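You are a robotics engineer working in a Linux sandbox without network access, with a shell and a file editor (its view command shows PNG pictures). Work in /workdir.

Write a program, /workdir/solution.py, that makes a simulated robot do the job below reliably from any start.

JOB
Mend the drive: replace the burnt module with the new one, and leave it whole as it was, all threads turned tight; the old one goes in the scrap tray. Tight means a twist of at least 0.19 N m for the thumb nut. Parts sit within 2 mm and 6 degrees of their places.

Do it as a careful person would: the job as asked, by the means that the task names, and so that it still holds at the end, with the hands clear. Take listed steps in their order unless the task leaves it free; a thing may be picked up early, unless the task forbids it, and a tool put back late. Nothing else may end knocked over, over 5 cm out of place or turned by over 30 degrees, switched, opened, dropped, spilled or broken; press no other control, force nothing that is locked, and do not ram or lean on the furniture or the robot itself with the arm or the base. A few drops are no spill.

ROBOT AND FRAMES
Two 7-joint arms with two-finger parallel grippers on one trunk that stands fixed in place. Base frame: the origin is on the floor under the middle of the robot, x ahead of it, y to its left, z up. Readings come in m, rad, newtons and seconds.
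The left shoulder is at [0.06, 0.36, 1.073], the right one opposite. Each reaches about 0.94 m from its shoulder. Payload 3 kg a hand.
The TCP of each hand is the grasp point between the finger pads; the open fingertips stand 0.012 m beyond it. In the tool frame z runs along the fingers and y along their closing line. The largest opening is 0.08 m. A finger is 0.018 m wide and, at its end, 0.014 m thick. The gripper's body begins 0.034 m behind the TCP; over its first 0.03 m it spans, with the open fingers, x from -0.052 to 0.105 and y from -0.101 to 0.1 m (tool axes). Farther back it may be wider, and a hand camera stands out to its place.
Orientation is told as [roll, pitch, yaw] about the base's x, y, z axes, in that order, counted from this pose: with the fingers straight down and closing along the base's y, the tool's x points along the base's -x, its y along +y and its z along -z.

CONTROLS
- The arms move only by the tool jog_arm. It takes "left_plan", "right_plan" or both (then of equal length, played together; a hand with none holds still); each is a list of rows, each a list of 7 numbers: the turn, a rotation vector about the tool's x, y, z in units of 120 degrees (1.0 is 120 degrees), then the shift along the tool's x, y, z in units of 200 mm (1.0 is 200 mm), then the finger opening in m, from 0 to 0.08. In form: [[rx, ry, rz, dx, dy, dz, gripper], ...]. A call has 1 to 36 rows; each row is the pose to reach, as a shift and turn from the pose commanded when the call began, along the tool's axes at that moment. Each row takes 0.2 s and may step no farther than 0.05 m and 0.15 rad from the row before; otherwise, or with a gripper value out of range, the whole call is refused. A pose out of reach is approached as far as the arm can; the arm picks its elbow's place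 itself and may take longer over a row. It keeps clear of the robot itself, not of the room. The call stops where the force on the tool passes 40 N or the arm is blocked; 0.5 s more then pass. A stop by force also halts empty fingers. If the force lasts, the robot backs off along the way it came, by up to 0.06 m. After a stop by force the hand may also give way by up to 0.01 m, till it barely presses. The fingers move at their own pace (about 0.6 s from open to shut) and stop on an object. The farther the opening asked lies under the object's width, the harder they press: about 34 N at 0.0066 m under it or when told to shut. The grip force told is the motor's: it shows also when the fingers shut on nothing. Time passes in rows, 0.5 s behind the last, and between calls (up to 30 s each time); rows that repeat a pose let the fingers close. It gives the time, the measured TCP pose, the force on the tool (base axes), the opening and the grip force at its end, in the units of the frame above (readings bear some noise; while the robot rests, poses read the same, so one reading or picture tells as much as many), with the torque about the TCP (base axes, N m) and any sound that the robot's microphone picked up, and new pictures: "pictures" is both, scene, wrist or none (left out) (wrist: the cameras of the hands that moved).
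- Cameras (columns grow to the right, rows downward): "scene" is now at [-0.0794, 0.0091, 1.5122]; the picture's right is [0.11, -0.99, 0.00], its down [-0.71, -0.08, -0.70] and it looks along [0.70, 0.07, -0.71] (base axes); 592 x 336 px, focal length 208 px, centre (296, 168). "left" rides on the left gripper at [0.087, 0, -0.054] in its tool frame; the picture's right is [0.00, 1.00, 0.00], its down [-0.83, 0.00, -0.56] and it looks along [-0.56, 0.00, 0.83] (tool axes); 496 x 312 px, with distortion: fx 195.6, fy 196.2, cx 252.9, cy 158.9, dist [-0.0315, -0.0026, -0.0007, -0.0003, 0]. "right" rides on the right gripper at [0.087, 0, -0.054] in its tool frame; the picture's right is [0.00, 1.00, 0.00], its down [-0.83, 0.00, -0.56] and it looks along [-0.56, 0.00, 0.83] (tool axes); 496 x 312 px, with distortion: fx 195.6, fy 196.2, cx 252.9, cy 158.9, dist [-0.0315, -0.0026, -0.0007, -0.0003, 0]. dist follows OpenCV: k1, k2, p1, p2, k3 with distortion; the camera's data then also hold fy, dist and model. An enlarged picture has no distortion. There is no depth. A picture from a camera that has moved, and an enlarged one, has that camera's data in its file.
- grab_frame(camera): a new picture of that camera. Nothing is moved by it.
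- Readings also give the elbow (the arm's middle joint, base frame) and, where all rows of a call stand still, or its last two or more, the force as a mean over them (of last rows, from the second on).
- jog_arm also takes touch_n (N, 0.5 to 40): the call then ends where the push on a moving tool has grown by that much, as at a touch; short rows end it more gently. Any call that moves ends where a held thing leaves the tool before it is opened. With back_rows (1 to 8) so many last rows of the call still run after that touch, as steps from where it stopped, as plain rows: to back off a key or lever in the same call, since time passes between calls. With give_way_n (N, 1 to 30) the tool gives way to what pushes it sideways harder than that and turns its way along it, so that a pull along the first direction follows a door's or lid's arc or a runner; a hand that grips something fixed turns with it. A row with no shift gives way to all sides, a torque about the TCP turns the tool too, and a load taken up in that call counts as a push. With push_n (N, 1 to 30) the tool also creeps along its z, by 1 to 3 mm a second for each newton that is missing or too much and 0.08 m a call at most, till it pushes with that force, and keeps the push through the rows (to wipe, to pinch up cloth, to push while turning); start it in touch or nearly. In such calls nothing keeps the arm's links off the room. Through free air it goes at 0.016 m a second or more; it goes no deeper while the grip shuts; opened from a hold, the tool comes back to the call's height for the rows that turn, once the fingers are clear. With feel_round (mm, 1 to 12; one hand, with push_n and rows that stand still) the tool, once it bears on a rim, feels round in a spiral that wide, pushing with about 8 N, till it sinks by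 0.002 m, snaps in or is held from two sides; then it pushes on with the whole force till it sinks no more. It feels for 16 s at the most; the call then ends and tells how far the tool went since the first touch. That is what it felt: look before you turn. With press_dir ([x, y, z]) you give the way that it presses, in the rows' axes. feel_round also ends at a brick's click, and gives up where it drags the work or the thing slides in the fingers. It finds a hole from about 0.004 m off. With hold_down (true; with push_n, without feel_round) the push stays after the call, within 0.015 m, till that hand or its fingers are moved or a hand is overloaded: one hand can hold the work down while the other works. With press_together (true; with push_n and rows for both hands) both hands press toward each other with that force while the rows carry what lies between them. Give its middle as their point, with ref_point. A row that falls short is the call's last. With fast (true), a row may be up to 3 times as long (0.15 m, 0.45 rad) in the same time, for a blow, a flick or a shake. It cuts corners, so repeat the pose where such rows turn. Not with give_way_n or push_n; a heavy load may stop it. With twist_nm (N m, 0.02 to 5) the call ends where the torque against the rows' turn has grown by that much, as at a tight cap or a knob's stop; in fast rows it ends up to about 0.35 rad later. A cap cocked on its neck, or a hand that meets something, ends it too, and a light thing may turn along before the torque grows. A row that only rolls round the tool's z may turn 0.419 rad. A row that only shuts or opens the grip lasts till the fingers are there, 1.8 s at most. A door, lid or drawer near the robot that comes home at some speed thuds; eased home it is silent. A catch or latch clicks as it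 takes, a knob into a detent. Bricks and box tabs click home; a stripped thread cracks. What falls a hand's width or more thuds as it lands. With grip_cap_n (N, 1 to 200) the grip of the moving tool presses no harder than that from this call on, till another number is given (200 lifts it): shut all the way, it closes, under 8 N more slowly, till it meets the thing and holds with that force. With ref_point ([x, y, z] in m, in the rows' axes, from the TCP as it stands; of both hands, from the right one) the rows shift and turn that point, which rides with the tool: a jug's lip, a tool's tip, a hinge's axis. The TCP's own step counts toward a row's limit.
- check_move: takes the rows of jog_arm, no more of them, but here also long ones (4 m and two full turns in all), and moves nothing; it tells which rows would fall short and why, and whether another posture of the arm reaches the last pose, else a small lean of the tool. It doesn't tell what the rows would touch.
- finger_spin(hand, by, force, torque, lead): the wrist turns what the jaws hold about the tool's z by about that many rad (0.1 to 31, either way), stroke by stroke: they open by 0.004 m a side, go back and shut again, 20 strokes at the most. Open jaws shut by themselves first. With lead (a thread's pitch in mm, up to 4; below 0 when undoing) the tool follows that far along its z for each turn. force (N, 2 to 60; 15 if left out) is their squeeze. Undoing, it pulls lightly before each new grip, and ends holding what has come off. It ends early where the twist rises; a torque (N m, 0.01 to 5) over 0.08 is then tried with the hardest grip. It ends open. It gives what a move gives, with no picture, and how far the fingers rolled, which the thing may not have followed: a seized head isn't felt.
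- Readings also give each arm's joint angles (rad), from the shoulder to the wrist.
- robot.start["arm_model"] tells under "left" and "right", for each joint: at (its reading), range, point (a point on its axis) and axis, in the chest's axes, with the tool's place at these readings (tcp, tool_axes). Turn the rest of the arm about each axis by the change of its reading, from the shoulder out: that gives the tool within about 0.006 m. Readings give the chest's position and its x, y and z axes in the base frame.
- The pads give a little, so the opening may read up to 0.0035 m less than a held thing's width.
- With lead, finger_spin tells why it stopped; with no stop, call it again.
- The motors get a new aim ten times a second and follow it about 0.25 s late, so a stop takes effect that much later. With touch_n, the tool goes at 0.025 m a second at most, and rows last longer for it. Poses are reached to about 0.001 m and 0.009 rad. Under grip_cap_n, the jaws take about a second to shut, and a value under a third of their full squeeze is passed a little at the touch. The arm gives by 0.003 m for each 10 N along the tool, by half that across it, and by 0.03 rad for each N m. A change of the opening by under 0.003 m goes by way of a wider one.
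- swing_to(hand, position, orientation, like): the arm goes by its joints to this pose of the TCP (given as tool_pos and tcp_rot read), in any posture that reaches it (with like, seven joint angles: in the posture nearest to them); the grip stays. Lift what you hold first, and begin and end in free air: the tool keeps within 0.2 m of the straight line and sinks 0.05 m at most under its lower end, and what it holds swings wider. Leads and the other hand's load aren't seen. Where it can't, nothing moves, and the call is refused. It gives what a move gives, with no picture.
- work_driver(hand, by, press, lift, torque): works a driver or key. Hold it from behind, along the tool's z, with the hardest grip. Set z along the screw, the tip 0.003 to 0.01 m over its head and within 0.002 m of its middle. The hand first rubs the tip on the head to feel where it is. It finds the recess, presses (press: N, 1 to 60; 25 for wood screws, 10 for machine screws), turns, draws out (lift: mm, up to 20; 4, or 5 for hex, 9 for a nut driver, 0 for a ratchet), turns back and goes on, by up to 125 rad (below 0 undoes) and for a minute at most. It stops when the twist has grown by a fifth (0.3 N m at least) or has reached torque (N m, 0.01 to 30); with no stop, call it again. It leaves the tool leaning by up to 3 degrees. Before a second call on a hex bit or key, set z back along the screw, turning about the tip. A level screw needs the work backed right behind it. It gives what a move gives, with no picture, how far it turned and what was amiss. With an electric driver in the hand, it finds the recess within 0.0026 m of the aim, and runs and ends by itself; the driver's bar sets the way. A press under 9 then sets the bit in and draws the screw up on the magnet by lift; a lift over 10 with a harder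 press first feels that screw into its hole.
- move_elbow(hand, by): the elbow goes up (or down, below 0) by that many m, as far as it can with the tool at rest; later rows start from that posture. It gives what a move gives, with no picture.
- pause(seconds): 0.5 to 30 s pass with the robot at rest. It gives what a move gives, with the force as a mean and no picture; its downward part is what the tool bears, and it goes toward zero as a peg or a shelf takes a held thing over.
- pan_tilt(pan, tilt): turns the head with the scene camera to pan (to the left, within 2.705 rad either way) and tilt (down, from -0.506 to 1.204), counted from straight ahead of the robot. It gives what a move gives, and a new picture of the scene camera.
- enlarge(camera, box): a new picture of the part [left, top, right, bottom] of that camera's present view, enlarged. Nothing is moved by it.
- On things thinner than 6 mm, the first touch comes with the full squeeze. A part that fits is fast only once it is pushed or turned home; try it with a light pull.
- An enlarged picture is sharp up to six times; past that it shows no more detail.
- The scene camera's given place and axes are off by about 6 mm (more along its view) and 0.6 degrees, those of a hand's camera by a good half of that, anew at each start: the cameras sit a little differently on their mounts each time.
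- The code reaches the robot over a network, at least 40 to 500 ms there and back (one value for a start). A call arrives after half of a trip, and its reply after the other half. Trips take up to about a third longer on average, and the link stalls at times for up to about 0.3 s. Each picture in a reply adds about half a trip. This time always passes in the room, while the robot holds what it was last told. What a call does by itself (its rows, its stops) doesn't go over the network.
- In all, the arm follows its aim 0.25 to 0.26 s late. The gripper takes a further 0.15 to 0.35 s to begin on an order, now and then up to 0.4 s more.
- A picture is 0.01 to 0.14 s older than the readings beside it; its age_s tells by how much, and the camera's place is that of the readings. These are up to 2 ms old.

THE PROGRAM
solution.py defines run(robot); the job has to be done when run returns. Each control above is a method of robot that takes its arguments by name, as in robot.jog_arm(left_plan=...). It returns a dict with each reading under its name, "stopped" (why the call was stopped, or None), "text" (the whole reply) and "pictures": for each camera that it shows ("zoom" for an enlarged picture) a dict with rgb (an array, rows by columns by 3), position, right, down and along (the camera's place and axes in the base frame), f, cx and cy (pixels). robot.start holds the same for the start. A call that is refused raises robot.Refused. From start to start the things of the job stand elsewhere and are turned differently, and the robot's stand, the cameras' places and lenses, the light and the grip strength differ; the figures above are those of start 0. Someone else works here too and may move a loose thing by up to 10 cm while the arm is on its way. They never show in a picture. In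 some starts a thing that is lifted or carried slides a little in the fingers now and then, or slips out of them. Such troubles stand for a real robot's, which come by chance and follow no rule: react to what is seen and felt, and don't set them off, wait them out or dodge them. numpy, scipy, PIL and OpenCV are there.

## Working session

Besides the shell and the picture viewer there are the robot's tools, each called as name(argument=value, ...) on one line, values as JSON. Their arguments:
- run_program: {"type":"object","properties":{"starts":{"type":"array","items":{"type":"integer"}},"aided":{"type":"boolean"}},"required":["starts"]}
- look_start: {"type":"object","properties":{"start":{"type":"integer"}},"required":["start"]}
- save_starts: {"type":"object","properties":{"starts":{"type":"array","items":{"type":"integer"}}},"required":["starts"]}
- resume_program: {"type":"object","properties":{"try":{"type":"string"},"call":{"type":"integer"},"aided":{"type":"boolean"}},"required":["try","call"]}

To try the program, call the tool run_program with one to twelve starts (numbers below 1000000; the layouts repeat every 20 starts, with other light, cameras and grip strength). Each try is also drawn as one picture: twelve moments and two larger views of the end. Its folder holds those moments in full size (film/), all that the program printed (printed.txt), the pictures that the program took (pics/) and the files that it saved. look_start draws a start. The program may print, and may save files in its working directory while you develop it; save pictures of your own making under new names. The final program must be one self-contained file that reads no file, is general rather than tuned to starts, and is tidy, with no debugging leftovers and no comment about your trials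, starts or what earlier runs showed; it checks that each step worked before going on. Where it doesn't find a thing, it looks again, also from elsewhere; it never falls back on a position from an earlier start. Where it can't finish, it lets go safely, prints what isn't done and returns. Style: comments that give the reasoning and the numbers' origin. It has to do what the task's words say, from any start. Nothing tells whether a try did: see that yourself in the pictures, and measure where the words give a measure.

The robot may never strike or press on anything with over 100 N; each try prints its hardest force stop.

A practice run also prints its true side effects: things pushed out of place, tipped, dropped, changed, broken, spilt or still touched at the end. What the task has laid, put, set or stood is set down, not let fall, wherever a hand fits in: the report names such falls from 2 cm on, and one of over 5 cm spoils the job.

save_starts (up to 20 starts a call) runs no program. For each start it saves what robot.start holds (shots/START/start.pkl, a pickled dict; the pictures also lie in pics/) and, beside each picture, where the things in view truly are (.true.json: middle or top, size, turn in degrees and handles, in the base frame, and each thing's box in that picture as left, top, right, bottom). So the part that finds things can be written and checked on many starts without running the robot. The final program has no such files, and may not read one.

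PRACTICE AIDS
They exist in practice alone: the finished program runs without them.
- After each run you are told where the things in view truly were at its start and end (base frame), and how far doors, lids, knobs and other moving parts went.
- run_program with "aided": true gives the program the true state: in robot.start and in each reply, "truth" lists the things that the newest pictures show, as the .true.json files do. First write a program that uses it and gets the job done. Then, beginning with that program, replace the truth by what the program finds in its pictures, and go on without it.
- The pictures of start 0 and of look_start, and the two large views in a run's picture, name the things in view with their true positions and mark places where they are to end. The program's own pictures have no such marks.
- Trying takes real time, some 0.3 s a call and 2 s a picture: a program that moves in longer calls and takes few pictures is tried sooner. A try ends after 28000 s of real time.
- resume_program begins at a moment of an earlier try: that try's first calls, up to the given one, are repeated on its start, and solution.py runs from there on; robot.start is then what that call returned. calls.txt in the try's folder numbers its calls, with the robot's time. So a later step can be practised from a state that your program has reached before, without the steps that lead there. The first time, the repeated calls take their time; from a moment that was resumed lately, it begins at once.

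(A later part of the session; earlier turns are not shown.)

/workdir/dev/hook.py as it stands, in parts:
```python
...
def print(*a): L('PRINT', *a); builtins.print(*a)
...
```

run_program(starts=[308,316,300,301,302,303,304,305,306,307,309,310])

```text
start 308: the program ran to its end; ended at 888 s after 428 calls; force stops 0; side effects: none; picture: runs/047_start308/film.png
truly, at the start (base frame, m): motor drive middle [0.77, 0.065, 0.787], turned -123.0 degrees; new module middle [0.488, -0.151, 0.755], turned -44.0 degrees; drive heat sink middle [0.77, 0.065, 0.786], turned -123.0 degrees; drive fan middle [0.77, 0.065, 0.805], turned -123.0 degrees; finger guard middle [0.77, 0.065, 0.818], turned -123.0 degrees; thumb nut middle [0.79, 0.095, 0.83], turned -123.0 degrees; thumb nut middle [0.75, 0.035, 0.83], turned -123.0 degrees; scrap tray top [0.614, -0.188, 0.744], turned 66.0 degrees; motor drive leaflet middle [0.833, -0.226, 0.873], turned -135.0 degrees; scrap tray middle [0.614, -0.188, 0.752], turned 66.0 degrees; spares plate middle [0.488, -0.151, 0.744], turned -134.0 degrees; placer nozzle middle [0.903, 0.265, 0.769], turned -135.0 degrees; placer nozzle middle [0.94, 0.302, 0.769], turned -135.0 degrees; mini reel middle [0.954, 0.179, 0.793], turned -135.0 degrees
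truly, at the end (base frame, m): motor drive middle [0.768, 0.065, 0.787], turned -123.0 degrees; new module middle [0.768, 0.066, 0.767], turned -123.0 degrees; drive heat sink middle [0.768, 0.065, 0.786], turned -123.0 degrees; drive fan middle [0.768, 0.065, 0.805], turned -123.0 degrees; finger guard middle [0.768, 0.065, 0.818], turned -123.0 degrees; thumb nut middle [0.787, 0.095, 0.83], turned -47.0 degrees; thumb nut middle [0.748, 0.035, 0.83], turned -76.0 degrees; burnt module middle [0.616, -0.187, 0.751], turned -114.0 degrees; scrap tray top [0.614, -0.188, 0.744], turned 66.0 degrees; placer nozzle middle [0.903, 0.265, 0.769], turned -135.0 degrees
The drive is mended, both nuts are tight and the burnt module lies in the scrap tray.

start 316: the program ran to its end; ended at 784 s after 404 calls; force stops 0; side effects: none; picture: runs/047_start316/film.png
truly, at the start (base frame, m): motor drive middle [0.691, 0.11, 0.787], turned -145.0 degrees; new module middle [0.382, 0.085, 0.755], turned -56.0 degrees; drive heat sink middle [0.691, 0.11, 0.786], turned -145.0 degrees; drive fan middle [0.691, 0.11, 0.805], turned -145.0 degrees; finger guard middle [0.691, 0.11, 0.818], turned -145.0 degrees; thumb nut middle [0.72, 0.13, 0.83], turned -145.0 degrees; thumb nut middle [0.661, 0.089, 0.83], turned -145.0 degrees; scrap tray top [0.497, 0.192, 0.744], turned -52.0 degrees; motor drive leaflet middle [0.798, -0.049, 0.873], turned -135.0 degrees; scrap tray middle [0.497, 0.192, 0.752], turned -52.0 degrees; spares plate middle [0.382, 0.085, 0.744], turned -146.0 degrees
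truly, at the end (base frame, m): motor drive middle [0.689, 0.112, 0.787], turned -144.0 degrees; new module middle [0.689, 0.112, 0.767], turned -144.0 degrees; drive heat sink middle [0.689, 0.112, 0.786], turned -144.0 degrees; drive fan middle [0.689, 0.112, 0.805], turned -144.0 degrees; finger guard middle [0.689, 0.112, 0.818], turned -144.0 degrees; thumb nut middle [0.718, 0.133, 0.83], turned 88.0 degrees; thumb nut middle [0.66, 0.091, 0.83], turned 145.0 degrees; burnt module middle [0.497, 0.191, 0.751], turned 128.0 degrees; scrap tray top [0.497, 0.192, 0.744], turned -52.0 degrees; scrap tray middle [0.497, 0.192, 0.752], turned -52.0 degrees; spares plate middle [0.382, 0.085, 0.744], turned -146.0 degrees; motor drive leaflet middle [0.798, -0.049, 0.873], turned -135.0 degrees
The drive is mended, both nuts are tight and the burnt module lies in the scrap tray.

start 300: the program ran to its end; ended at 854 s after 470 calls; force stops 0; side effects: none; picture: runs/047_start300/film.png
truly, at the start (base frame, m): motor drive middle [0.812, 0.095, 0.787], turned -140.0 degrees; new module middle [0.564, -0.011, 0.755], turned -38.0 degrees; drive heat sink middle [0.812, 0.094, 0.786], turned -140.0 degrees; drive fan middle [0.812, 0.094, 0.805], turned -140.0 degrees; finger guard middle [0.812, 0.095, 0.818], turned -140.0 degrees; thumb nut middle [0.84, 0.118, 0.83], turned -140.0 degrees; thumb nut middle [0.785, 0.071, 0.83], turned -140.0 degrees; scrap tray top [0.672, -0.05, 0.744], turned -135.0 degrees; spares plate middle [0.564, -0.011, 0.744], turned -128.0 degrees; scrap tray middle [0.672, -0.05, 0.752], turned -135.0 degrees
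truly, at the end (base frame, m): motor drive middle [0.788, 0.106, 0.787], turned -137.0 degrees; new module middle [0.789, 0.106, 0.767], turned -137.0 degrees; drive heat sink middle [0.789, 0.106, 0.786], turned -137.0 degrees; drive fan middle [0.789, 0.106, 0.805], turned -137.0 degrees; finger guard middle [0.789, 0.106, 0.818], turned -137.0 degrees; thumb nut middle [0.815, 0.131, 0.83], turned 85.0 degrees; thumb nut middle [0.762, 0.081, 0.83], turned 143.0 degrees; burnt module middle [0.673, -0.049, 0.751], turned -134.0 degrees; scrap tray top [0.672, -0.05, 0.744], turned -135.0 degrees; spares plate middle [0.564, -0.011, 0.744], turned -128.0 degrees; scrap tray middle [0.672, -0.05, 0.752], turned -135.0 degrees
The drive is mended, both nuts are tight and the burnt module lies in the scrap tray.

start 301: the program ran to its end; ended at 743 s after 403 calls; force stops 0; side effects: none; picture: runs/047_start301/film.png
truly, at the start (base frame, m): motor drive middle [0.649, 0.241, 0.787], turned -163.0 degrees; new module middle [0.38, 0.078, 0.755], turned -38.0 degrees; drive heat sink middle [0.649, 0.241, 0.786], turned -163.0 degrees; drive fan middle [0.649, 0.241, 0.805], turned -163.0 degrees; finger guard middle [0.649, 0.241, 0.818], turned -163.0 degrees; thumb nut middle [0.683, 0.251, 0.83], turned -163.0 degrees; thumb nut middle [0.615, 0.23, 0.83], turned -163.0 degrees; scrap tray top [0.617, 0.023, 0.744], turned -25.0 degrees; spares plate middle [0.38, 0.078, 0.744], turned -128.0 degrees; scrap tray middle [0.617, 0.023, 0.752], turned -25.0 degrees
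truly, at the end (base frame, m): motor drive middle [0.647, 0.244, 0.787], turned -162.0 degrees; new module middle [0.647, 0.244, 0.767], turned -162.0 degrees; drive heat sink middle [0.647, 0.244, 0.786], turned -162.0 degrees; drive fan middle [0.647, 0.244, 0.805], turned -162.0 degrees; finger guard middle [0.647, 0.244, 0.818], turned -162.0 degrees; thumb nut middle [0.681, 0.255, 0.83], turned 54.0 degrees; thumb nut middle [0.613, 0.233, 0.83], turned 64.0 degrees; burnt module middle [0.618, 0.023, 0.751], turned 155.0 degrees; scrap tray top [0.617, 0.023, 0.744], turned -25.0 degrees; spares plate middle [0.38, 0.078, 0.744], turned -128.0 degrees; scrap tray middle [0.617, 0.023, 0.752], turned -25.0 degrees
The drive is mended, both nuts are tight and the burnt module lies in the scrap tray.

start 302: the program ran to its end; ended at 981 s after 519 calls; force stops 0; side effects: none; picture: runs/047_start302/film.png
truly, at the start (base frame, m): motor drive middle [0.66, 0.194, 0.787], turned -119.0 degrees; new module middle [0.415, 0.03, 0.755], turned -27.0 degrees; drive heat sink middle [0.66, 0.193, 0.786], turned -119.0 degrees; drive fan middle [0.66, 0.193, 0.805], turned -119.0 degrees; finger guard middle [0.66, 0.194, 0.818], turned -119.0 degrees; thumb nut middle [0.677, 0.225, 0.83], turned -119.0 degrees; thumb nut middle [0.643, 0.162, 0.83], turned -119.0 degrees; scrap tray top [0.53, -0.049, 0.744], turned -135.0 degrees; scrap tray middle [0.53, -0.049, 0.752], turned -135.0 degrees; motor drive leaflet middle [0.814, -0.012, 0.873], turned -136.0 degrees; spares plate middle [0.415, 0.03, 0.744], turned -117.0 degrees; placer nozzle middle [0.868, 0.442, 0.769], turned -135.0 degrees
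truly, at the end (base frame, m): motor drive middle [0.656, 0.195, 0.787], turned -121.0 degrees; new module middle [0.656, 0.195, 0.767], turned -121.0 degrees; drive heat sink middle [0.657, 0.195, 0.786], turned -121.0 degrees; drive fan middle [0.657, 0.195, 0.805], turned -121.0 degrees; finger guard middle [0.656, 0.195, 0.818], turned -121.0 degrees; thumb nut middle [0.675, 0.226, 0.83], turned 92.0 degrees; thumb nut middle [0.638, 0.164, 0.83], turned 104.0 degrees; burnt module middle [0.532, -0.046, 0.751], turned -140.0 degrees; scrap tray top [0.53, -0.05, 0.744], turned -135.0 degrees; spares plate middle [0.415, 0.03, 0.744], turned -117.0 degrees; scrap tray middle [0.53, -0.05, 0.752], turned -135.0 degrees
Trying again, as the new module doesn't go down to its place.
The drive is mended, both nuts are tight and the burnt module lies in the scrap tray.

start 303: the program ran to its end; ended at 757 s after 432 calls; force stops 0; side effects: none; picture: runs/047_start303/film.png
truly, at the start (base frame, m): motor drive middle [0.768, 0.138, 0.787], turned -129.0 degrees; new module middle [0.445, 0.008, 0.755], turned -60.0 degrees; drive heat sink middle [0.768, 0.138, 0.786], turned -129.0 degrees; drive fan middle [0.768, 0.138, 0.805], turned -129.0 degrees; finger guard middle [0.768, 0.138, 0.818], turned -129.0 degrees; thumb nut middle [0.791, 0.166, 0.83], turned -129.0 degrees; thumb nut middle [0.746, 0.11, 0.83], turned -129.0 degrees; burnt module middle [0.768, 0.138, 0.767], turned -129.0 degrees; scrap tray top [0.558, -0.093, 0.744], turned 166.0 degrees; scrap tray middle [0.558, -0.093, 0.752], turned 166.0 degrees; motor drive leaflet middle [0.798, -0.119, 0.873], turned -135.0 degrees; spares plate middle [0.445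, 0.008, 0.744], turned -150.0 degrees; placer nozzle middle [0.868, 0.371, 0.769], turned -135.0 degrees
truly, at the end (base frame, m): motor drive middle [0.767, 0.138, 0.787], turned -128.0 degrees; drive heat sink middle [0.767, 0.138, 0.786], turned -128.0 degrees; drive fan middle [0.767, 0.138, 0.805], turned -128.0 degrees; finger guard middle [0.767, 0.138, 0.818], turned -128.0 degrees; thumb nut middle [0.789, 0.167, 0.83], turned 94.0 degrees; thumb nut middle [0.745, 0.11, 0.83], turned -81.0 degrees; burnt module middle [0.558, -0.094, 0.751], turned 166.0 degrees; scrap tray top [0.558, -0.093, 0.744], turned 166.0 degrees; spares plate middle [0.445, 0.008, 0.744], turned -150.0 degrees; placer nozzle middle [0.868, 0.371, 0.769], turned -135.0 degrees; mini reel middle [0.919, 0.285, 0.793], turned -135.0 degrees; scrap tray middle [0.558, -0.093, 0.752], turned 166.0 degrees
The drive is mended, both nuts are tight and the burnt module lies in the scrap tray.

start 304: the program ran to its end; ended at 1582 s after 504 calls; force stops 0; side effects: none; picture: runs/047_start304/film.png
truly, at the start (base frame, m): motor drive middle [0.663, 0.245, 0.787], turned -129.0 degrees; new module middle [0.35, 0.107, 0.755], turned -57.0 degrees; drive heat sink middle [0.663, 0.245, 0.786], turned -129.0 degrees; drive fan middle [0.663, 0.245, 0.805], turned -129.0 degrees; finger guard middle [0.663, 0.245, 0.818], turned -129.0 degrees; thumb nut middle [0.686, 0.273, 0.83], turned -129.0 degrees; thumb nut middle [0.64, 0.217, 0.83], turned -129.0 degrees; scrap tray top [0.575, -0.011, 0.744], turned -77.0 degrees; scrap tray middle [0.575, -0.011, 0.752], turned -77.0 degrees; motor drive leaflet middle [0.798, -0.049, 0.873],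 turned -135.0 degrees; spares plate middle [0.35, 0.107, 0.744], turned -147.0 degrees
truly, at the end (base frame, m): motor drive middle [0.663, 0.246, 0.787], turned -129.0 degrees; new module middle [0.35, 0.107, 0.755], turned -57.0 degrees; drive heat sink middle [0.664, 0.246, 0.786], turned -129.0 degrees; drive fan middle [0.664, 0.246, 0.805], turned -129.0 degrees; finger guard middle [0.664, 0.246, 0.818], turned -129.0 degrees; thumb nut middle [0.899, 0.434, 0.775], turned 26.0 degrees; thumb nut middle [0.57, 0.15, 0.747], turned 140.0 degrees; scrap tray top [0.575, -0.011, 0.744], turned -77.0 degrees; spares plate middle [0.35, 0.107, 0.744], turned -147.0 degrees; scrap tray middle [0.575, -0.011, 0.752], turned -77.0 degrees
Trying again, as the second nut slipped out of the fingers.
Trying again, as the second nut isn't found.
Trying again, as the second nut isn't found.
Trying again, as the second nut isn't found.
Trying again, as the second nut isn't found.
Trying again, as the second nut isn't found.
Trying again, as the second nut isn't found.
Stopped, as the second nut isn't found. Not done: take the second nut off; lift the finger guard off; lift the fan off; lift the heat sink off; scrap the burnt module; fit the new module; fit the heat sink; fit the fan; fit the finger guard; screw the first nut on; screw the second nut on; tighten the second nut; tighten the first nut; slide the drive back; check the drive

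start 305: the program ran to its end; ended at 1263 s after 605 calls; force stops 0; side effects: none; picture: runs/047_start305/film.png
truly, at the start (base frame, m): motor drive middle [0.745, 0.137, 0.787], turned -90.0 degrees; new module middle [0.505, -0.022, 0.755], turned -41.0 degrees; drive heat sink middle [0.745, 0.137, 0.786], turned -90.0 degrees; drive fan middle [0.745, 0.137, 0.805], turned -90.0 degrees; finger guard middle [0.745, 0.137, 0.818], turned -90.0 degrees; thumb nut middle [0.745, 0.173, 0.83], turned -90.0 degrees; thumb nut middle [0.745, 0.101, 0.83], turned -90.0 degrees; scrap tray top [0.601, -0.12, 0.744], turned -135.0 degrees; scrap tray middle [0.601, -0.12, 0.752], turned -135.0 degrees; spares plate middle [0.505, -0.022, 0.744], turned -131.0 degrees; motor drive leaflet middle [0.874, -0.086, 0.873], turned -134.0 degrees
truly, at the end (base frame, m): motor drive middle [0.741, 0.137, 0.787], turned -90.0 degrees; new module middle [0.74, 0.137, 0.767], turned -90.0 degrees; drive heat sink middle [0.741, 0.137, 0.786], turned -90.0 degrees; drive fan middle [0.741, 0.138, 0.805], turned -90.0 degrees; finger guard middle [0.741, 0.137, 0.818], turned -91.0 degrees; thumb nut middle [0.741, 0.173, 0.83], turned -43.0 degrees; thumb nut middle [0.74, 0.101, 0.83], turned -35.0 degrees; burnt module middle [0.601, -0.12, 0.751], turned -120.0 degrees; scrap tray top [0.601, -0.12, 0.744], turned -135.0 degrees; spares plate middle [0.505, -0.022, 0.744], turned -131.0 degrees
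Trying again, as the heat sink slipped out of the fingers.
Trying again, as the second nut slipped out of the fingers.
Trying again, as the second nut can't be stood up.
The drive is mended, both nuts are tight and the burnt module lies in the scrap tray.

start 306: the program ran to its end; ended at 722 s after 424 calls; force stops 0; side effects: none; picture: runs/047_start306/film.png
truly, at the start (base frame, m): motor drive middle [0.667, 0.054, 0.787], turned -160.0 degrees; new module middle [0.523, -0.071, 0.755], turned -32.0 degrees; drive heat sink middle [0.667, 0.054, 0.786], turned -160.0 degrees; drive fan middle [0.667, 0.054, 0.805], turned -160.0 degrees; finger guard middle [0.667, 0.054, 0.818], turned -160.0 degrees; thumb nut middle [0.701, 0.066, 0.83], turned -160.0 degrees; thumb nut middle [0.633, 0.041, 0.83], turned -160.0 degrees; scrap tray top [0.601, -0.191, 0.744], turned -135.0 degrees; scrap tray middle [0.601, -0.191, 0.752], turned -135.0 degrees; spares plate middle [0.523, -0.071, 0.744], turned -122.0 degrees; motor drive leaflet middle [0.88, -0.172, 0.873], turned -137.0 degrees; placer nozzle middle [0.938, 0.3, 0.769], turned -135.0 degrees; mini reel middle [0.989, 0.214, 0.793], turned -135.0 degrees; placer nozzle middle [0.975, 0.337, 0.769], turned -135.0 degrees; mini reel middle [1.013, 0.238, 0.793], turned -135.0 degrees
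truly, at the end (base frame, m): motor drive middle [0.667, 0.055, 0.787], turned -157.0 degrees; new module middle [0.667, 0.055, 0.767], turned -157.0 degrees; drive heat sink middle [0.667, 0.055, 0.786], turned -157.0 degrees; drive fan middle [0.667, 0.055, 0.805], turned -157.0 degrees; finger guard middle [0.667, 0.055, 0.818], turned -157.0 degrees; thumb nut middle [0.7, 0.069, 0.83], turned 71.0 degrees; thumb nut middle [0.634, 0.041, 0.83], turned 91.0 degrees; burnt module middle [0.601, -0.191, 0.751], turned -135.0 degrees; scrap tray top [0.601, -0.191, 0.744], turned -135.0 degrees; spares plate middle [0.523, -0.071, 0.744], turned -122.0 degrees
The drive is mended, both nuts are tight and the burnt module lies in the scrap tray.

start 307: the program ran to its end; ended at 678 s after 386 calls; force stops 0; side effects: none; picture: runs/047_start307/film.png
truly, at the start (base frame, m): motor drive middle [0.64, 0.216, 0.787], turned -133.0 degrees; new module middle [0.394, 0.021, 0.755], turned -50.0 degrees; drive heat sink middle [0.641, 0.216, 0.786], turned -133.0 degrees; drive fan middle [0.641, 0.216, 0.805], turned -133.0 degrees; finger guard middle [0.64, 0.216, 0.818], turned -133.0 degrees; thumb nut middle [0.665, 0.242, 0.83], turned -133.0 degrees; thumb nut middle [0.616, 0.19, 0.83], turned -133.0 degrees; scrap tray top [0.527, -0.084, 0.744], turned -148.0 degrees; scrap tray middle [0.527, -0.084, 0.752], turned -148.0 degrees; motor drive leaflet middle [0.808, -0.059, 0.873], turned -134.0 degrees; spares plate middle [0.394, 0.021, 0.744], turned -140.0 degrees
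truly, at the end (base frame, m): motor drive middle [0.638, 0.216, 0.787], turned -134.0 degrees; new module middle [0.638, 0.216, 0.767], turned -134.0 degrees; drive heat sink middle [0.638, 0.216, 0.786], turned -134.0 degrees; drive fan middle [0.638, 0.216, 0.805], turned -134.0 degrees; finger guard middle [0.638, 0.216, 0.818], turned -134.0 degrees; thumb nut middle [0.663, 0.242, 0.83], turned 70.0 degrees; thumb nut middle [0.613, 0.19, 0.83], turned 147.0 degrees; burnt module middle [0.53, -0.081, 0.751], turned -151.0 degrees; scrap tray top [0.527, -0.084, 0.744], turned -148.0 degrees; spares plate middle [0.394, 0.021, 0.744], turned -140.0 degrees
The drive is mended, both nuts are tight and the burnt module lies in the scrap tray.

start 309: the program ran to its end; ended at 873 s after 447 calls; force stops 0; side effects: none; picture: runs/047_start309/film.png
truly, at the start (base frame, m): motor drive middle [0.703, 0.079, 0.787], turned -150.0 degrees; new module middle [0.437, -0.018, 0.755], turned -57.0 degrees; drive heat sink middle [0.703, 0.079, 0.786], turned -150.0 degrees; drive fan middle [0.703, 0.079, 0.805], turned -150.0 degrees; finger guard middle [0.703, 0.079, 0.818], turned -150.0 degrees; thumb nut middle [0.734, 0.097, 0.83], turned -150.0 degrees; thumb nut middle [0.672, 0.06, 0.83], turned -150.0 degrees; scrap tray top [0.546, -0.086, 0.744], turned 171.0 degrees; motor drive leaflet middle [0.747, -0.146, 0.873], turned -135.0 degrees; scrap tray middle [0.546, -0.086, 0.752], turned 171.0 degrees; spares plate middle [0.437, -0.018, 0.744], turned -147.0 degrees
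truly, at the end (base frame, m): motor drive middle [0.7, 0.08, 0.787], turned -151.0 degrees; new module middle [0.699, 0.08, 0.767], turned -151.0 degrees; drive heat sink middle [0.7, 0.08, 0.786], turned -152.0 degrees; drive fan middle [0.699, 0.08, 0.805], turned -152.0 degrees; finger guard middle [0.7, 0.081, 0.818], turned -152.0 degrees; thumb nut middle [0.731, 0.098, 0.83], turned 79.0 degrees; thumb nut middle [0.668, 0.063, 0.83], turned 140.0 degrees; burnt module middle [0.546, -0.087, 0.751], turned 172.0 degrees; scrap tray top [0.546, -0.086, 0.744], turned 171.0 degrees; spares plate middle [0.437, -0.018, 0.744], turned -147.0 degrees; scrap tray middle [0.546, -0.086, 0.752], turned 171.0 degrees
The drive is mended, both nuts are tight and the burnt module lies in the scrap tray.

start 310: the program ran to its end; ended at 757 s after 418 calls; force stops 0; side effects: none; picture: runs/047_start310/film.png
truly, at the start (base frame, m): motor drive middle [0.701, 0.069, 0.787], turned -134.0 degrees; new module middle [0.439, -0.028, 0.755], turned -44.0 degrees; drive heat sink middle [0.701, 0.069, 0.786], turned -134.0 degrees; drive fan middle [0.701, 0.069, 0.805], turned -134.0 degrees; finger guard middle [0.701, 0.069, 0.818], turned -134.0 degrees; thumb nut middle [0.726, 0.095, 0.83], turned -134.0 degrees; thumb nut middle [0.677, 0.043, 0.83], turned -134.0 degrees; scrap tray top [0.601, -0.12, 0.744], turned -135.0 degrees; scrap tray middle [0.601, -0.12, 0.752], turned -135.0 degrees; spares plate middle [0.439, -0.028, 0.744], turned -134.0 degrees; motor drive leaflet middle [0.84, -0.134, 0.873], turned -135.0 degrees
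truly, at the end (base frame, m): motor drive middle [0.699, 0.07, 0.787], turned -133.0 degrees; new module middle [0.699, 0.07, 0.767], turned -133.0 degrees; drive heat sink middle [0.699, 0.07, 0.786], turned -133.0 degrees; drive fan middle [0.699, 0.069, 0.805], turned -133.0 degrees; finger guard middle [0.699, 0.069, 0.818], turned -133.0 degrees; thumb nut middle [0.723, 0.096, 0.83], turned 86.0 degrees; thumb nut middle [0.674, 0.043, 0.83], turned 92.0 degrees; burnt module middle [0.601, -0.12, 0.751], turned -150.0 degrees; scrap tray top [0.601, -0.12, 0.744], turned -135.0 degrees; spares plate middle [0.439, -0.028, 0.744], turned -134.0 degrees
The drive is mended, both nuts are tight and the burnt module lies in the scrap tray.
```

View /workdir/runs/047_start304/film.png

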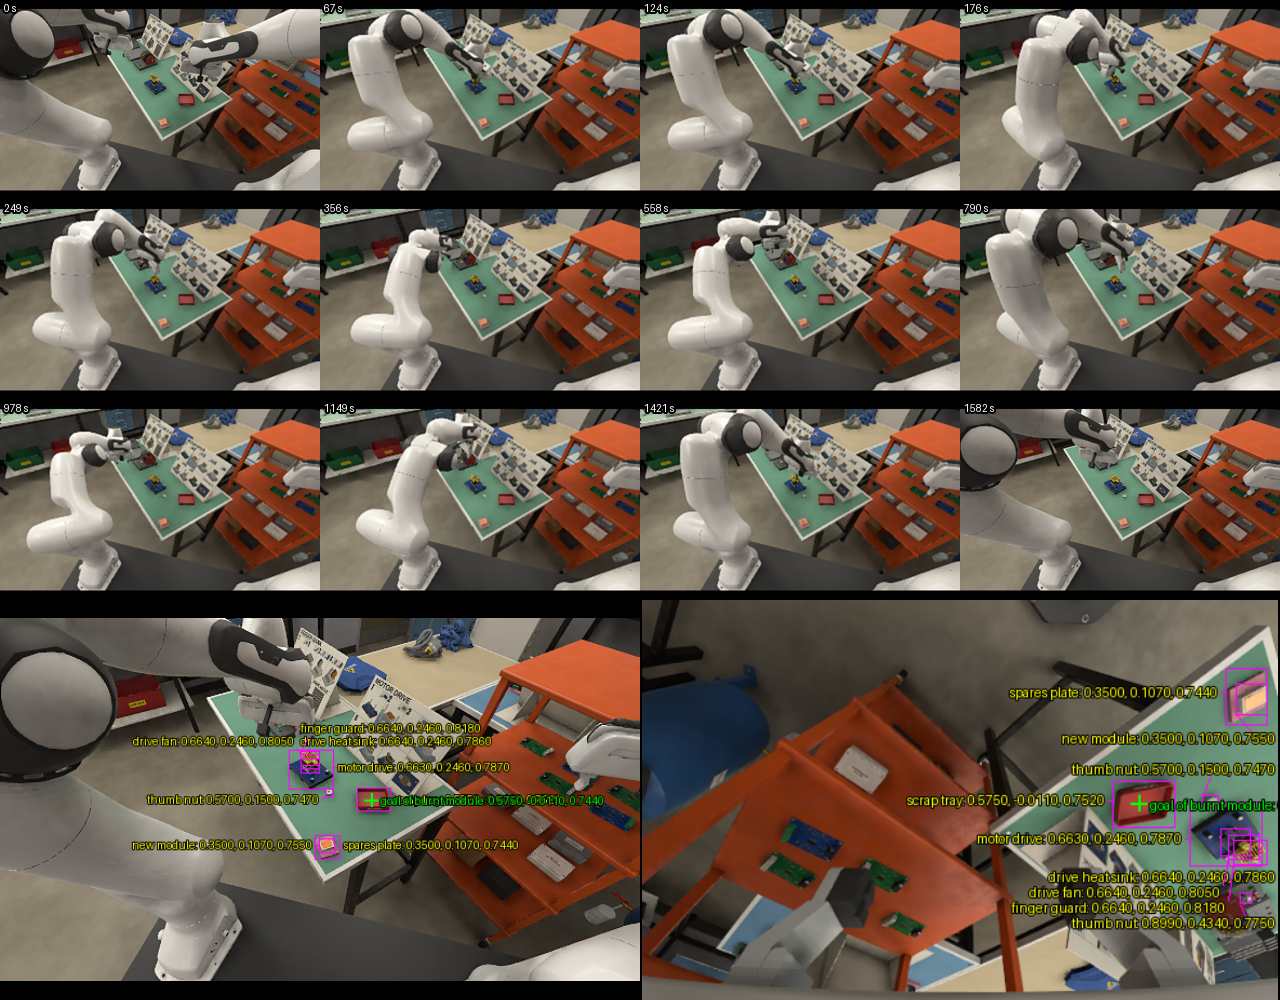

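```bash
cd /workdir; ls runs/047_start304 runs/047_start304/film; ls runs/047_start304/pics | wc -l; head -150 runs/047_start304/calls.txt | cut -c1-200 | tail -n 90
```

```text
runs/047_start304:
calls.txt
film
film.png
pics
printed.txt
solution.py

runs/047_start304/film:
00_0s.png
01_67s.png
02_124s.png
03_176s.png
04_249s.png
05_356s.png
06_558s.png
07_790s.png
08_978s.png
09_1149s.png
10_1421s.png
11_1582s.png
444
61 165.7 s jog_arm
62 169.1 s jog_arm
63 172.5 s jog_arm
64 176.1 s jog_arm
65 179.7 s jog_arm
66 183.3 s jog_arm
67 186.9 s jog_arm
68 190.5 s jog_arm
69 193.9 s jog_arm
70 197.3 s jog_arm
71 200.7 s jog_arm
72 204.1 s jog_arm
73 207.7 s jog_arm
74 211.3 s jog_arm
75 214.9 s jog_arm
76 218.5 s jog_arm
77 220.5 s jog_arm
78 221.7 s jog_arm
79 223.2 s jog_arm
80 223.3 s enlarge
81 226.1 s jog_arm
82 227.3 s jog_arm
83 228.7 s jog_arm
84 232.8 s jog_arm
85 232.8 s grab_frame
86 237.2 s enlarge
87 244.8 s jog_arm
88 244.9 s enlarge
89 249.4 s jog_arm
90 249.5 s enlarge
91 254.4 s jog_arm
92 254.5 s enlarge
93 263.0 s jog_arm
94 263.1 s grab_frame
95 268.2 s enlarge
96 272.1 s jog_arm
97 272.2 s enlarge
98 277.3 s jog_arm
99 277.3 s enlarge
100 282.2 s jog_arm
101 282.3 s enlarge
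102 290.5 s jog_arm
103 290.6 s grab_frame
104 294.9 s enlarge
105 298.2 s jog_arm
106 298.3 s enlarge
107 303.0 s jog_arm
108 303.1 s enlarge
109 307.8 s jog_arm
110 307.9 s enlarge
111 316.5 s jog_arm
112 316.6 s enlarge
113 321.5 s jog_arm
114 321.6 s enlarge
115 326.3 s jog_arm
116 326.4 s enlarge
117 337.9 s jog_arm
118 338.0 s grab_frame
119 346.5 s jog_arm
120 346.6 s enlarge
121 351.1 s jog_arm
122 351.1 s enlarge
123 355.6 s jog_arm
124 355.7 s enlarge
125 364.0 s jog_arm
126 364.1 s grab_frame
127 372.4 s jog_arm
128 372.5 s enlarge
129 377.0 s jog_arm
130 377.1 s enlarge
131 381.8 s jog_arm
132 381.9 s enlarge
133 391.5 s jog_arm
134 391.6 s enlarge
135 393.0 s move_elbow
136 397.4 s jog_arm
137 397.6 s enlarge
138 402.0 s jog_arm
139 402.1 s enlarge
140 412.5 s jog_arm
141 412.6 s grab_frame
142 420.1 s jog_arm
143 420.1 s enlarge
144 424.6 s jog_arm
145 424.7 s enlarge
146 429.2 s jog_arm
147 429.3 s enlarge
148 436.5 s jog_arm
149 436.6 s grab_frame
150 442.3 s jog_arm
```

```bash
cd /workdir; ls runs/047_start304/pics | head -60 | tr '\n' ' '; cat mont.py | head -30
```

```text
000_left.json 000_left.png 000_right.json 000_right.png 000_scene.json 000_scene.png 004_left.json 004_left.png 005_left.json 005_left.png 007_left.json 007_left.png 010_zoom.json 010_zoom.png 012_zoom.json 012_zoom.png 015_zoom.json 015_zoom.png 018_zoom.json 018_zoom.png 059_zoom.json 059_zoom.png 061_zoom.json 061_zoom.png 069_zoom.json 069_zoom.png 104_zoom.json 104_zoom.png 110_left.json 110_left.png 111_zoom.json 111_zoom.png 113_zoom.json 113_zoom.png 116_zoom.json 116_zoom.png 118_zoom.json 118_zoom.png 121_left.json 121_left.png 122_zoom.json 122_zoom.png 124_zoom.json 124_zoom.png 127_zoom.json 127_zoom.png 129_zoom.json 129_zoom.png 131_left.json 131_left.png 132_zoom.json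 132_zoom.png 135_zoom.json 135_zoom.png 137_zoom.json 137_zoom.png 139_zoom.json 139_zoom.png 142_zoom.json 142_zoom.png import sys,cv2,numpy as np
out=sys.argv[1]; cols=int(sys.argv[2]); sc=float(sys.argv[3]); fs=sys.argv[4:]
ims=[cv2.imread(f) for f in fs]
ims=[cv2.resize(i,None,fx=sc,fy=sc,interpolation=cv2.INTER_CUBIC if sc>1 else cv2.INTER_AREA) for i in ims]
h=max(i.shape[0] for i in ims); w=max(i.shape[1] for i in ims)
rows=(len(ims)+cols-1)//cols
M=np.zeros((rows*h,cols*w,3),np.uint8)
for k,i in enumerate(ims):
    M[k//cols*h:k//cols*h+i.shape[0],k%cols*w:k%cols*w+i.shape[1]]=i
    cv2.putText(M,fs[k].split('/')[-1][:-4],(k%cols*w+3,k//cols*h+12),0,0.4,(0,255,255),1)
cv2.imwrite(out,M)
```

```bash
cd /workdir; P=runs/047_start304/pics; python mont.py v/a.png 3 1 $P/005_left.png $P/007_left.png $P/069_zoom.png $P/104_zoom.png $P/110_left.png $P/111_zoom.png $P/121_left.png $P/131_left.png $P/113_zoom.png; python -c "
import cv2; print(cv2.imread('v/a.png').shape)"
```

```text
(936, 1488, 3)
```

View /workdir/v/a.png

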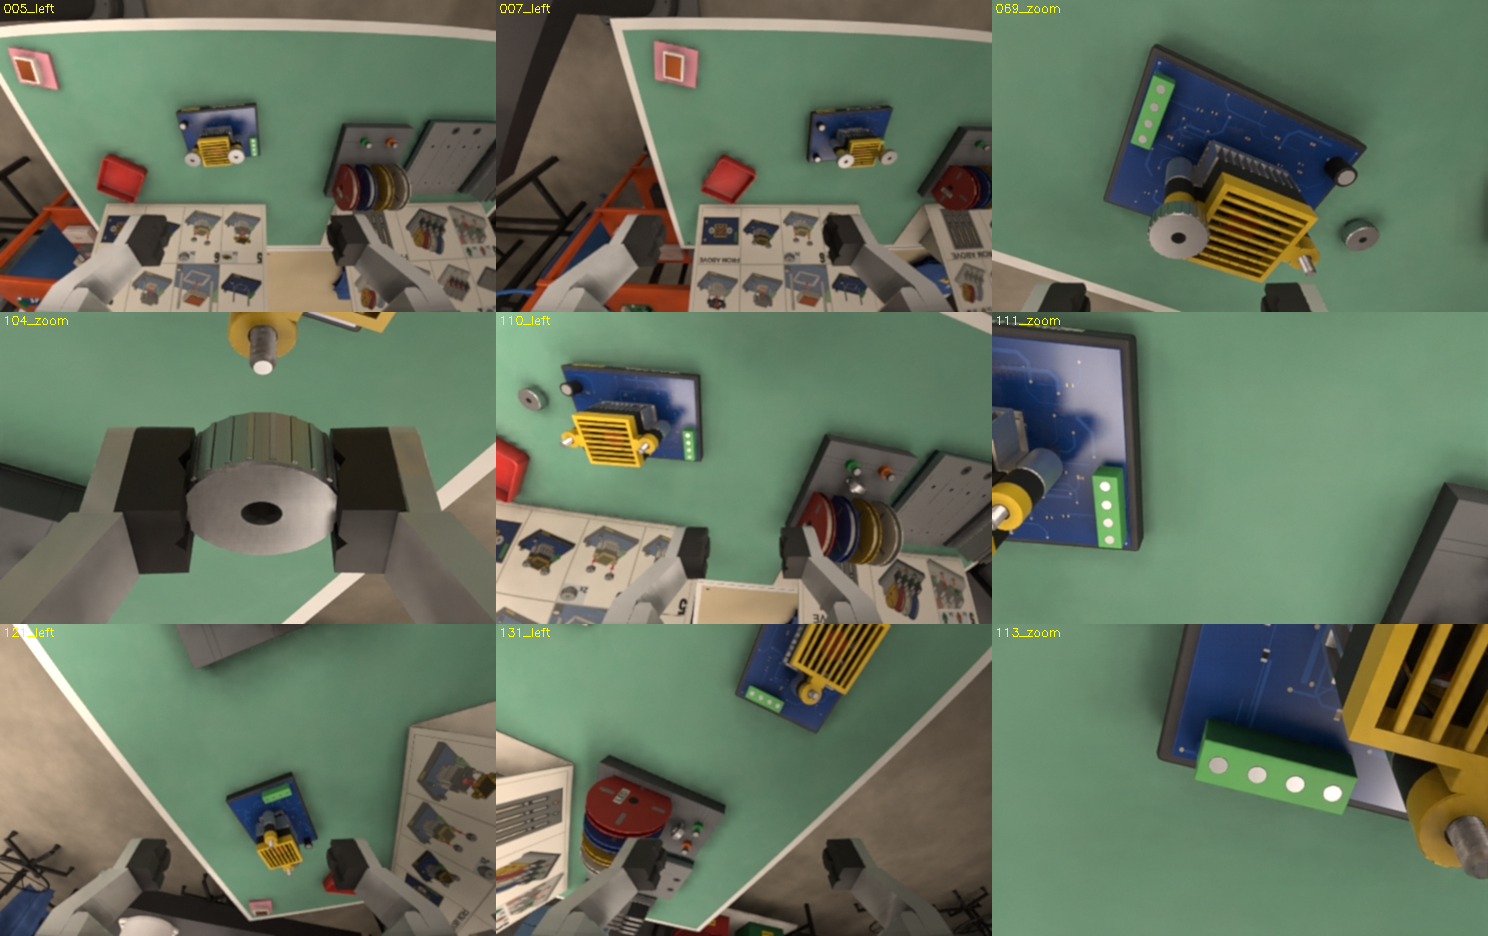

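```bash
cd /workdir; cat dev/hook.py; cat lg.sh; awk '{print $1,$2,$4}' runs/047_start302/calls.txt | sed -n 150,300p | tr '\n' ';'
```

```text
# ================================================================ DEV HOOK
import builtins, time as _time, pickle as _pickle, traceback as _tb
_log = open('log.txt', 'w'); _S = dict(t=0.0, n=0, truth={}, depth=0, pic=0); _cases = open('cases.pkl', 'wb')
def L(*a): builtins.print('%6.1f #%d' % (_S['t'], _S['n']), '  ' * _S['depth'] + ' '.join(str(x) for x in a), file=_log, flush=True)
def print(*a): L('PRINT', *a); builtins.print(*a)
def _p(pose): return '(%.1f %.1f %.1f y%.1f t%.1f)' % (*(pose[:3, 3] * 1e3), yaw_of(pose) / DEG, tilt_of(pose) / DEG)
_NAMES = {'drive': 'motor drive', 'heat sink': 'drive heat sink', 'fan': 'drive fan', 'first nut': 'thumb nut', 'second nut': 'thumb nut'}
def _truth(thing, pose):
    T = _S['truth'].get(_NAMES.get(thing.name, thing.name))
    mid = carry(pose, UP * (0.047 if thing.name == 'drive' else thing.size[2] / 2))
    return mid, (min(T, key=lambda t: length(mid - t['centre'])) if T else None)
def _err(thing, pose):
    mid, t = _truth(thing, pose)
    if not t: return ''
    return 'ERR %s y%.1f tilt %s' % (np.round((mid - t['centre']) * 1e3, 1), wrap(yaw_of(pose) - t['yaw'] * DEG, 2 * np.pi / (thing.symmetry or 8)) / DEG, t['tilt'])
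class _Robot:
    def __init__(s, robot): s._r = robot; s.start = robot.start; s.Refused = robot.Refused
    def __getattr__(s, name):
        def call(**kw):
            r = getattr(s._r, name)(**kw); _S['n'] += 1; _S['t'] = r.get('time_s', _S['t']); _S['last'] = r
            if r.get('truth') and r.get('pictures'):
                T = r['truth']; T = T['things'] if isinstance(T, dict) else T; _S['truth'] = {}
                for t in T:
                    if 'centre' in t: _S['truth'].setdefault(t['name'], []).append(t)
            if name == 'move_elbow': L('ELBOW', r['left_joint angles'])
            if name == 'jog_arm' and 'left_plan' in kw:
                q = kw['left_plan']; snd = [l for l in r['text'].split('\n') if 'sound' in l or 'hear' in l]
                L('jog n%d' % len(q), 'rz%.2f' % (q[-1][2] * 120 * DEG), 'd', np.round(np.array(q[-1][3:6]) * 200, 1), 'g%.1f' % (q[-1][6] * 1e3), {k: np.round(v, 4).tolist() for k, v in kw.items() if k != 'left_plan'} or '',
                  '->', np.round(np.array(r['left_tool_pos']) * 1e3, 1), 'j7 %.2f' % r['left_joint angles'][6], 'gap %.1f' % (r['left_finger_gap'] * 1e3), 'F', r['left_ft_force'], 'Tz', r['left_torque'][2], ('STOP ' + r['stopped'][:70]) if r['stopped'] else '', snd or '')
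            return r
        return call
def _draw(views, bodies, name):
    ims = []
    for view in views:
        k = 1.5 if len(views) == 1 else 1
        im = cv2.resize(np.uint8(np.clip(view.rgb * 255, 0, 255))[:, :, ::-1], None, fx=k, fy=k, interpolation=cv2.INTER_CUBIC)
        P, T, _ = view.edges(bodies)
        if len(P) > 2:
            o, f = view.nearest_edges(P, view.normals(P, T), 0.3 * MM)
            for (u, v), w in zip((view.project(P) + 0.5) * k - 0.5, f):
                cv2.circle(im, (int(u * 16), int(v * 16)), 12, (0, 255, 0) if w > 0.4 else (255, 0, 255), -1, cv2.LINE_AA, 4)
        ims.append(cv2.resize(im, ims[0].shape[1::-1]) if ims else im)
    cv2.imwrite(name + '.jpg', np.hstack(ims), [cv2.IMWRITE_JPEG_QUALITY, 88])
def _wrap(cls, name):
    f = getattr(cls, name)
    def g(self, *a, **k):
        L('>', name, *[x.name for x in a if isinstance(x, Thing)]); _S['depth'] += 1; t = _time.process_time()
        try: r = f(self, *a, **k)
        except Trouble as e:
            if not getattr(e, 'told', 0): L('!! TROUBLE', e)
            e.told = 1; raise
        finally: _S['depth'] -= 1
        if name in ('spot', 'nut_height', 'straddle', 'confirm'): L('<', name, r, *[_p(x.pose) + ' ' + _err(x, x.pose) for x in a if isinstance(x, Thing)])
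        if name == 'loose_grip':
            P = a[0].pose @ r[0]; L('< loose', _p(P), 'lean %.0f' % (np.arcsin(-P[2, 0]) / DEG), 'w %.1f' % (r[1] * 1e3), 'rest %.2f' % a[0].rest(r[0])[0], 'cpu %.1f' % (_time.process_time() - t))
        if name == 'inspect_load':
            d = min((inv(g) @ inv(self.held.local) for g in self.held.grips), key=lambda d: length(rotvec_of(d)))
            L('< held', r, self.held.name, 'tool off grip', np.round(d[:3, 3] * 1e3, 1), np.round(rotvec_of(d) / DEG, 1), _err(self.held, self.held.pose))
        if name in ('screw_on', 'start_nut'): L('< turns', round(self.turns[a[0]], 3))
        if name == 'calibrate': L('< mount', np.round(self.mount[:3, 3] * 1e3, 1), np.round(rotvec_of(self.mount) / DEG, 2), _p(self.drive.pose), _err(self.drive, self.drive.pose))
        if name in ('get_bearings', 'set_aside', 'unscrew', 'scrap', 'fit', 'screw_on'):
            _pickle.dump(_state(self), open('state_%d.pkl' % _S['n'], 'wb'))
        return r
    setattr(cls, name, g)
def _things(job): return [job.drive, job.tray, job.plate, *job.parts]
def _poses(job):
    things = _things(job); who = lambda c: None if c is None else 'hand' if c is job.hand else things.index(c)
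    return [(who(t.carrier), t.local, t.lost) for t in things]
def _state(job):
    return dict(mount=job.mount, balance=job.balance, offsets=job.offsets, grasped=job.grasped, opening=job.hand.opening, lens={k: v for k, v in job.lens.items()},
                things=_poses(job), mat=job.bench.mat, top=job.bench.top, strangers=job.bench.strangers, dragged=job.dragged, turns=list(job.turns.values()))
def _restore(robot, path):
    s = _pickle.load(open(path, 'rb')); robot.start = dict(robot.start); robot.start['pictures'] = {'left': s['lens']}
    job = Job(robot); job.hand.read(robot.start)
    job.mount, job.balance, job.offsets, job.grasped, job.hand.opening = (s[k] for k in ('mount', 'balance', 'offsets', 'grasped', 'opening'))
    mean = np.mean(job.offsets, 0); job.offset = frame(mean[:3, 3], Rotation.from_matrix(mean[:3, :3]).as_matrix())
    job.bench.mat, job.bench.top, job.bench.strangers = s['mat'], s['top'], s['strangers']; job.dragged = s.get('dragged', np.zeros(3)); job.turns = dict(zip(job.nuts, s.get('turns', (0, 0))))
    for t, (c, local, lost) in zip(_things(job), s['things']):
        t.carrier, t.local, t.lost = None if c is None else job.hand if c == 'hand' else _things(job)[c], local, lost
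    return job
for _n in ('survey calibrate get_bearings spot nut_height inspect_load seek confirm pick take loose_grip lift release set_down park scrap fit line_up check_seated '
           'slide_drive straddle unscrew start_nut screw_on tighten wring recover set_aside finish withdraw travel').split(): _wrap(Job, _n)
_vinit = View.__init__
def _vi(self, picture, *a, **k):
    _vinit(self, picture, *a, **k); self.meta = {k: v for k, v in picture.items() if k != 'rgb'}; self.call = _S['n']
View.__init__ = _vi
_match = Scene.match
def _m(self, views, thing, *a, **k):
    t = _time.process_time(); fit = _match(self, views, thing, *a, **k); _S['pic'] += 1
    name = 'm%03d_%d_%s' % (_S['pic'], _S['n'], thing.name.replace(' ', '_'))
    L('match', name, '%.2f n%d e%.1f' % (fit.share, min(fit.count, 9999), max(evidence(fit), -9)), _p(fit.pose), _err(thing, fit.pose), 'cpu %.1f' % (_time.process_time() - t))
    if fit.share > 0.25 or len(views) > 1: _draw(views, placed([(m.shape, frame() if m is thing else m.local) for m in self.group(thing)], fit.pose), name)
    _pickle.dump(dict(name=name, views=[(v.call, v.meta, v.mount, len(v.hand), v.hand[0][1] if v.hand else None, v.hand[0][0].solids if v.hand else None) for v in views], balance=self.balance,
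                      hand=self.hand.pose, things=_poses(self), thing=_things(self).index(thing), a=[np.float32(x) if np.ndim(x) else x for x in a], k=k, fit=tuple(fit), truth=_truth(thing, fit.pose)[1]), _cases); _cases.flush()
    return fit
Scene.match = _m
_run = run
def run(robot):
    try: _run(_Robot(robot))
    except Exception: L(_tb.format_exc()); builtins.print('CRASH', _tb.format_exc()[-600:])
#!/bin/bash
# lg.sh RUN FROM TO : compact log between two call numbers
awk -v a=${2:-0} -v b=${3:-99999} '{n=substr($2,2)+0; if(n>=a && n<=b) print}' runs/$1/log.txt | grep -v -e "> travel" -e "> spot" -e "> inspect" -e "> nut_h" -e "> release" -e "< spot True" | sed -E 's/ +/ /g; s/ cpu [0-9.]+//; s/STOP stopped in row ([0-9]+) \(left hand\): the force on the tool chan/TOUCH\1/; s/\[ /[/g; s/ \]/]/g; s/^ //' | cut -c1-190
150 369.0 jog_arm;151 370.6 jog_arm;152 372.5 jog_arm;153 372.7 enlarge;154 376.3 jog_arm;155 376.6 enlarge;156 378.8 jog_arm;157 379.8 jog_arm;158 380.9 jog_arm;159 381.9 jog_arm;160 383.5 jog_arm;161 385.4 jog_arm;162 387.1 jog_arm;163 387.4 enlarge;164 392.6 jog_arm;165 393.0 enlarge;166 395.1 jog_arm;167 395.4 enlarge;168 396.2 enlarge;169 397.9 jog_arm;170 398.9 jog_arm;171 399.9 jog_arm;172 402.0 jog_arm;173 403.2 jog_arm;174 403.5 enlarge;175 404.2 enlarge;176 406.0 jog_arm;177 407.0 jog_arm;178 408.7 jog_arm;179 409.9 jog_arm;180 410.2 enlarge;181 411.0 enlarge;182 412.7 jog_arm;183 413.7 jog_arm;184 415.9 jog_arm;185 417.1 jog_arm;186 417.5 enlarge;187 418.2 enlarge;188 420.0 jog_arm;189 421.0 jog_arm;190 422.1 jog_arm;191 423.1 jog_arm;192 424.8 jog_arm;193 425.9 jog_arm;194 426.3 enlarge;195 427.1 enlarge;196 428.8 jog_arm;197 429.9 jog_arm;198 431.0 jog_arm;199 432.1 jog_arm;200 433.1 jog_arm;201 434.2 jog_arm;202 436.0 jog_arm;203 437.2 jog_arm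;204 437.5 enlarge;205 438.3 enlarge;206 440.1 jog_arm;207 441.1 jog_arm;208 442.7 jog_arm;209 443.9 jog_arm;210 445.6 jog_arm;211 447.5 jog_arm;212 453.6 jog_arm;213 453.9 enlarge;214 457.9 jog_arm;215 459.3 jog_arm;216 460.9 jog_arm;217 462.6 jog_arm;218 462.9 enlarge;219 464.9 jog_arm;220 466.0 jog_arm;221 467.0 jog_arm;222 468.0 jog_arm;223 469.6 jog_arm;224 470.6 jog_arm;225 471.6 jog_arm;226 472.6 jog_arm;227 474.6 jog_arm;228 476.2 jog_arm;229 476.5 enlarge;230 483.4 jog_arm;231 483.7 enlarge;232 486.6 jog_arm;233 486.9 enlarge;234 487.7 enlarge;235 489.6 jog_arm;236 490.6 jog_arm;237 491.7 jog_arm;238 492.7 jog_arm;239 494.8 jog_arm;240 496.0 jog_arm;241 496.3 enlarge;242 497.1 enlarge;243 498.8 jog_arm;244 499.9 jog_arm;245 500.9 jog_arm;246 501.9 jog_arm;247 503.5 jog_arm;248 504.7 jog_arm;249 505.0 enlarge;250 505.8 enlarge;251 507.6 jog_arm;252 508.6 jog_arm;253 509.6 jog_arm;254 510.6 jog_arm;255 512.6 jog_arm;256 513.8 jog_arm;257 514.1 enlarge;258 514.9 enlarge;259 516.7 jog_arm;260 517.7 jog_arm;261 518.7 jog_arm;262 519.8 jog_arm;263 520.8 jog_arm;264 521.8 jog_arm;265 523.4 jog_arm;266 524.6 jog_arm;267 525.0 enlarge;268 525.8 enlarge;269 527.5 jog_arm;270 528.7 jog_arm;271 530.5 jog_arm;272 531.5 jog_arm;273 533.7 jog_arm;274 535.6 jog_arm;275 535.9 enlarge;276 536.7 enlarge;277 538.5 jog_arm;278 539.5 jog_arm;279 540.5 jog_arm;280 541.5 jog_arm;281 542.6 jog_arm;282 544.5 jog_arm;283 546.4 jog_arm;284 547.8 jog_arm;285 549.5 jog_arm;286 551.5 jog_arm;287 551.8 enlarge;288 559.1 jog_arm;289 560.5 jog_arm;290 560.8 enlarge;291 563.0 jog_arm;292 564.2 jog_arm;293 565.2 jog_arm;294 566.2 jog_arm;295 568.3 jog_arm;296 570.0 jog_arm;297 571.6 jog_arm;298 572.0 enlarge;299 577.0 jog_arm;300 577.3 enlarge;
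```

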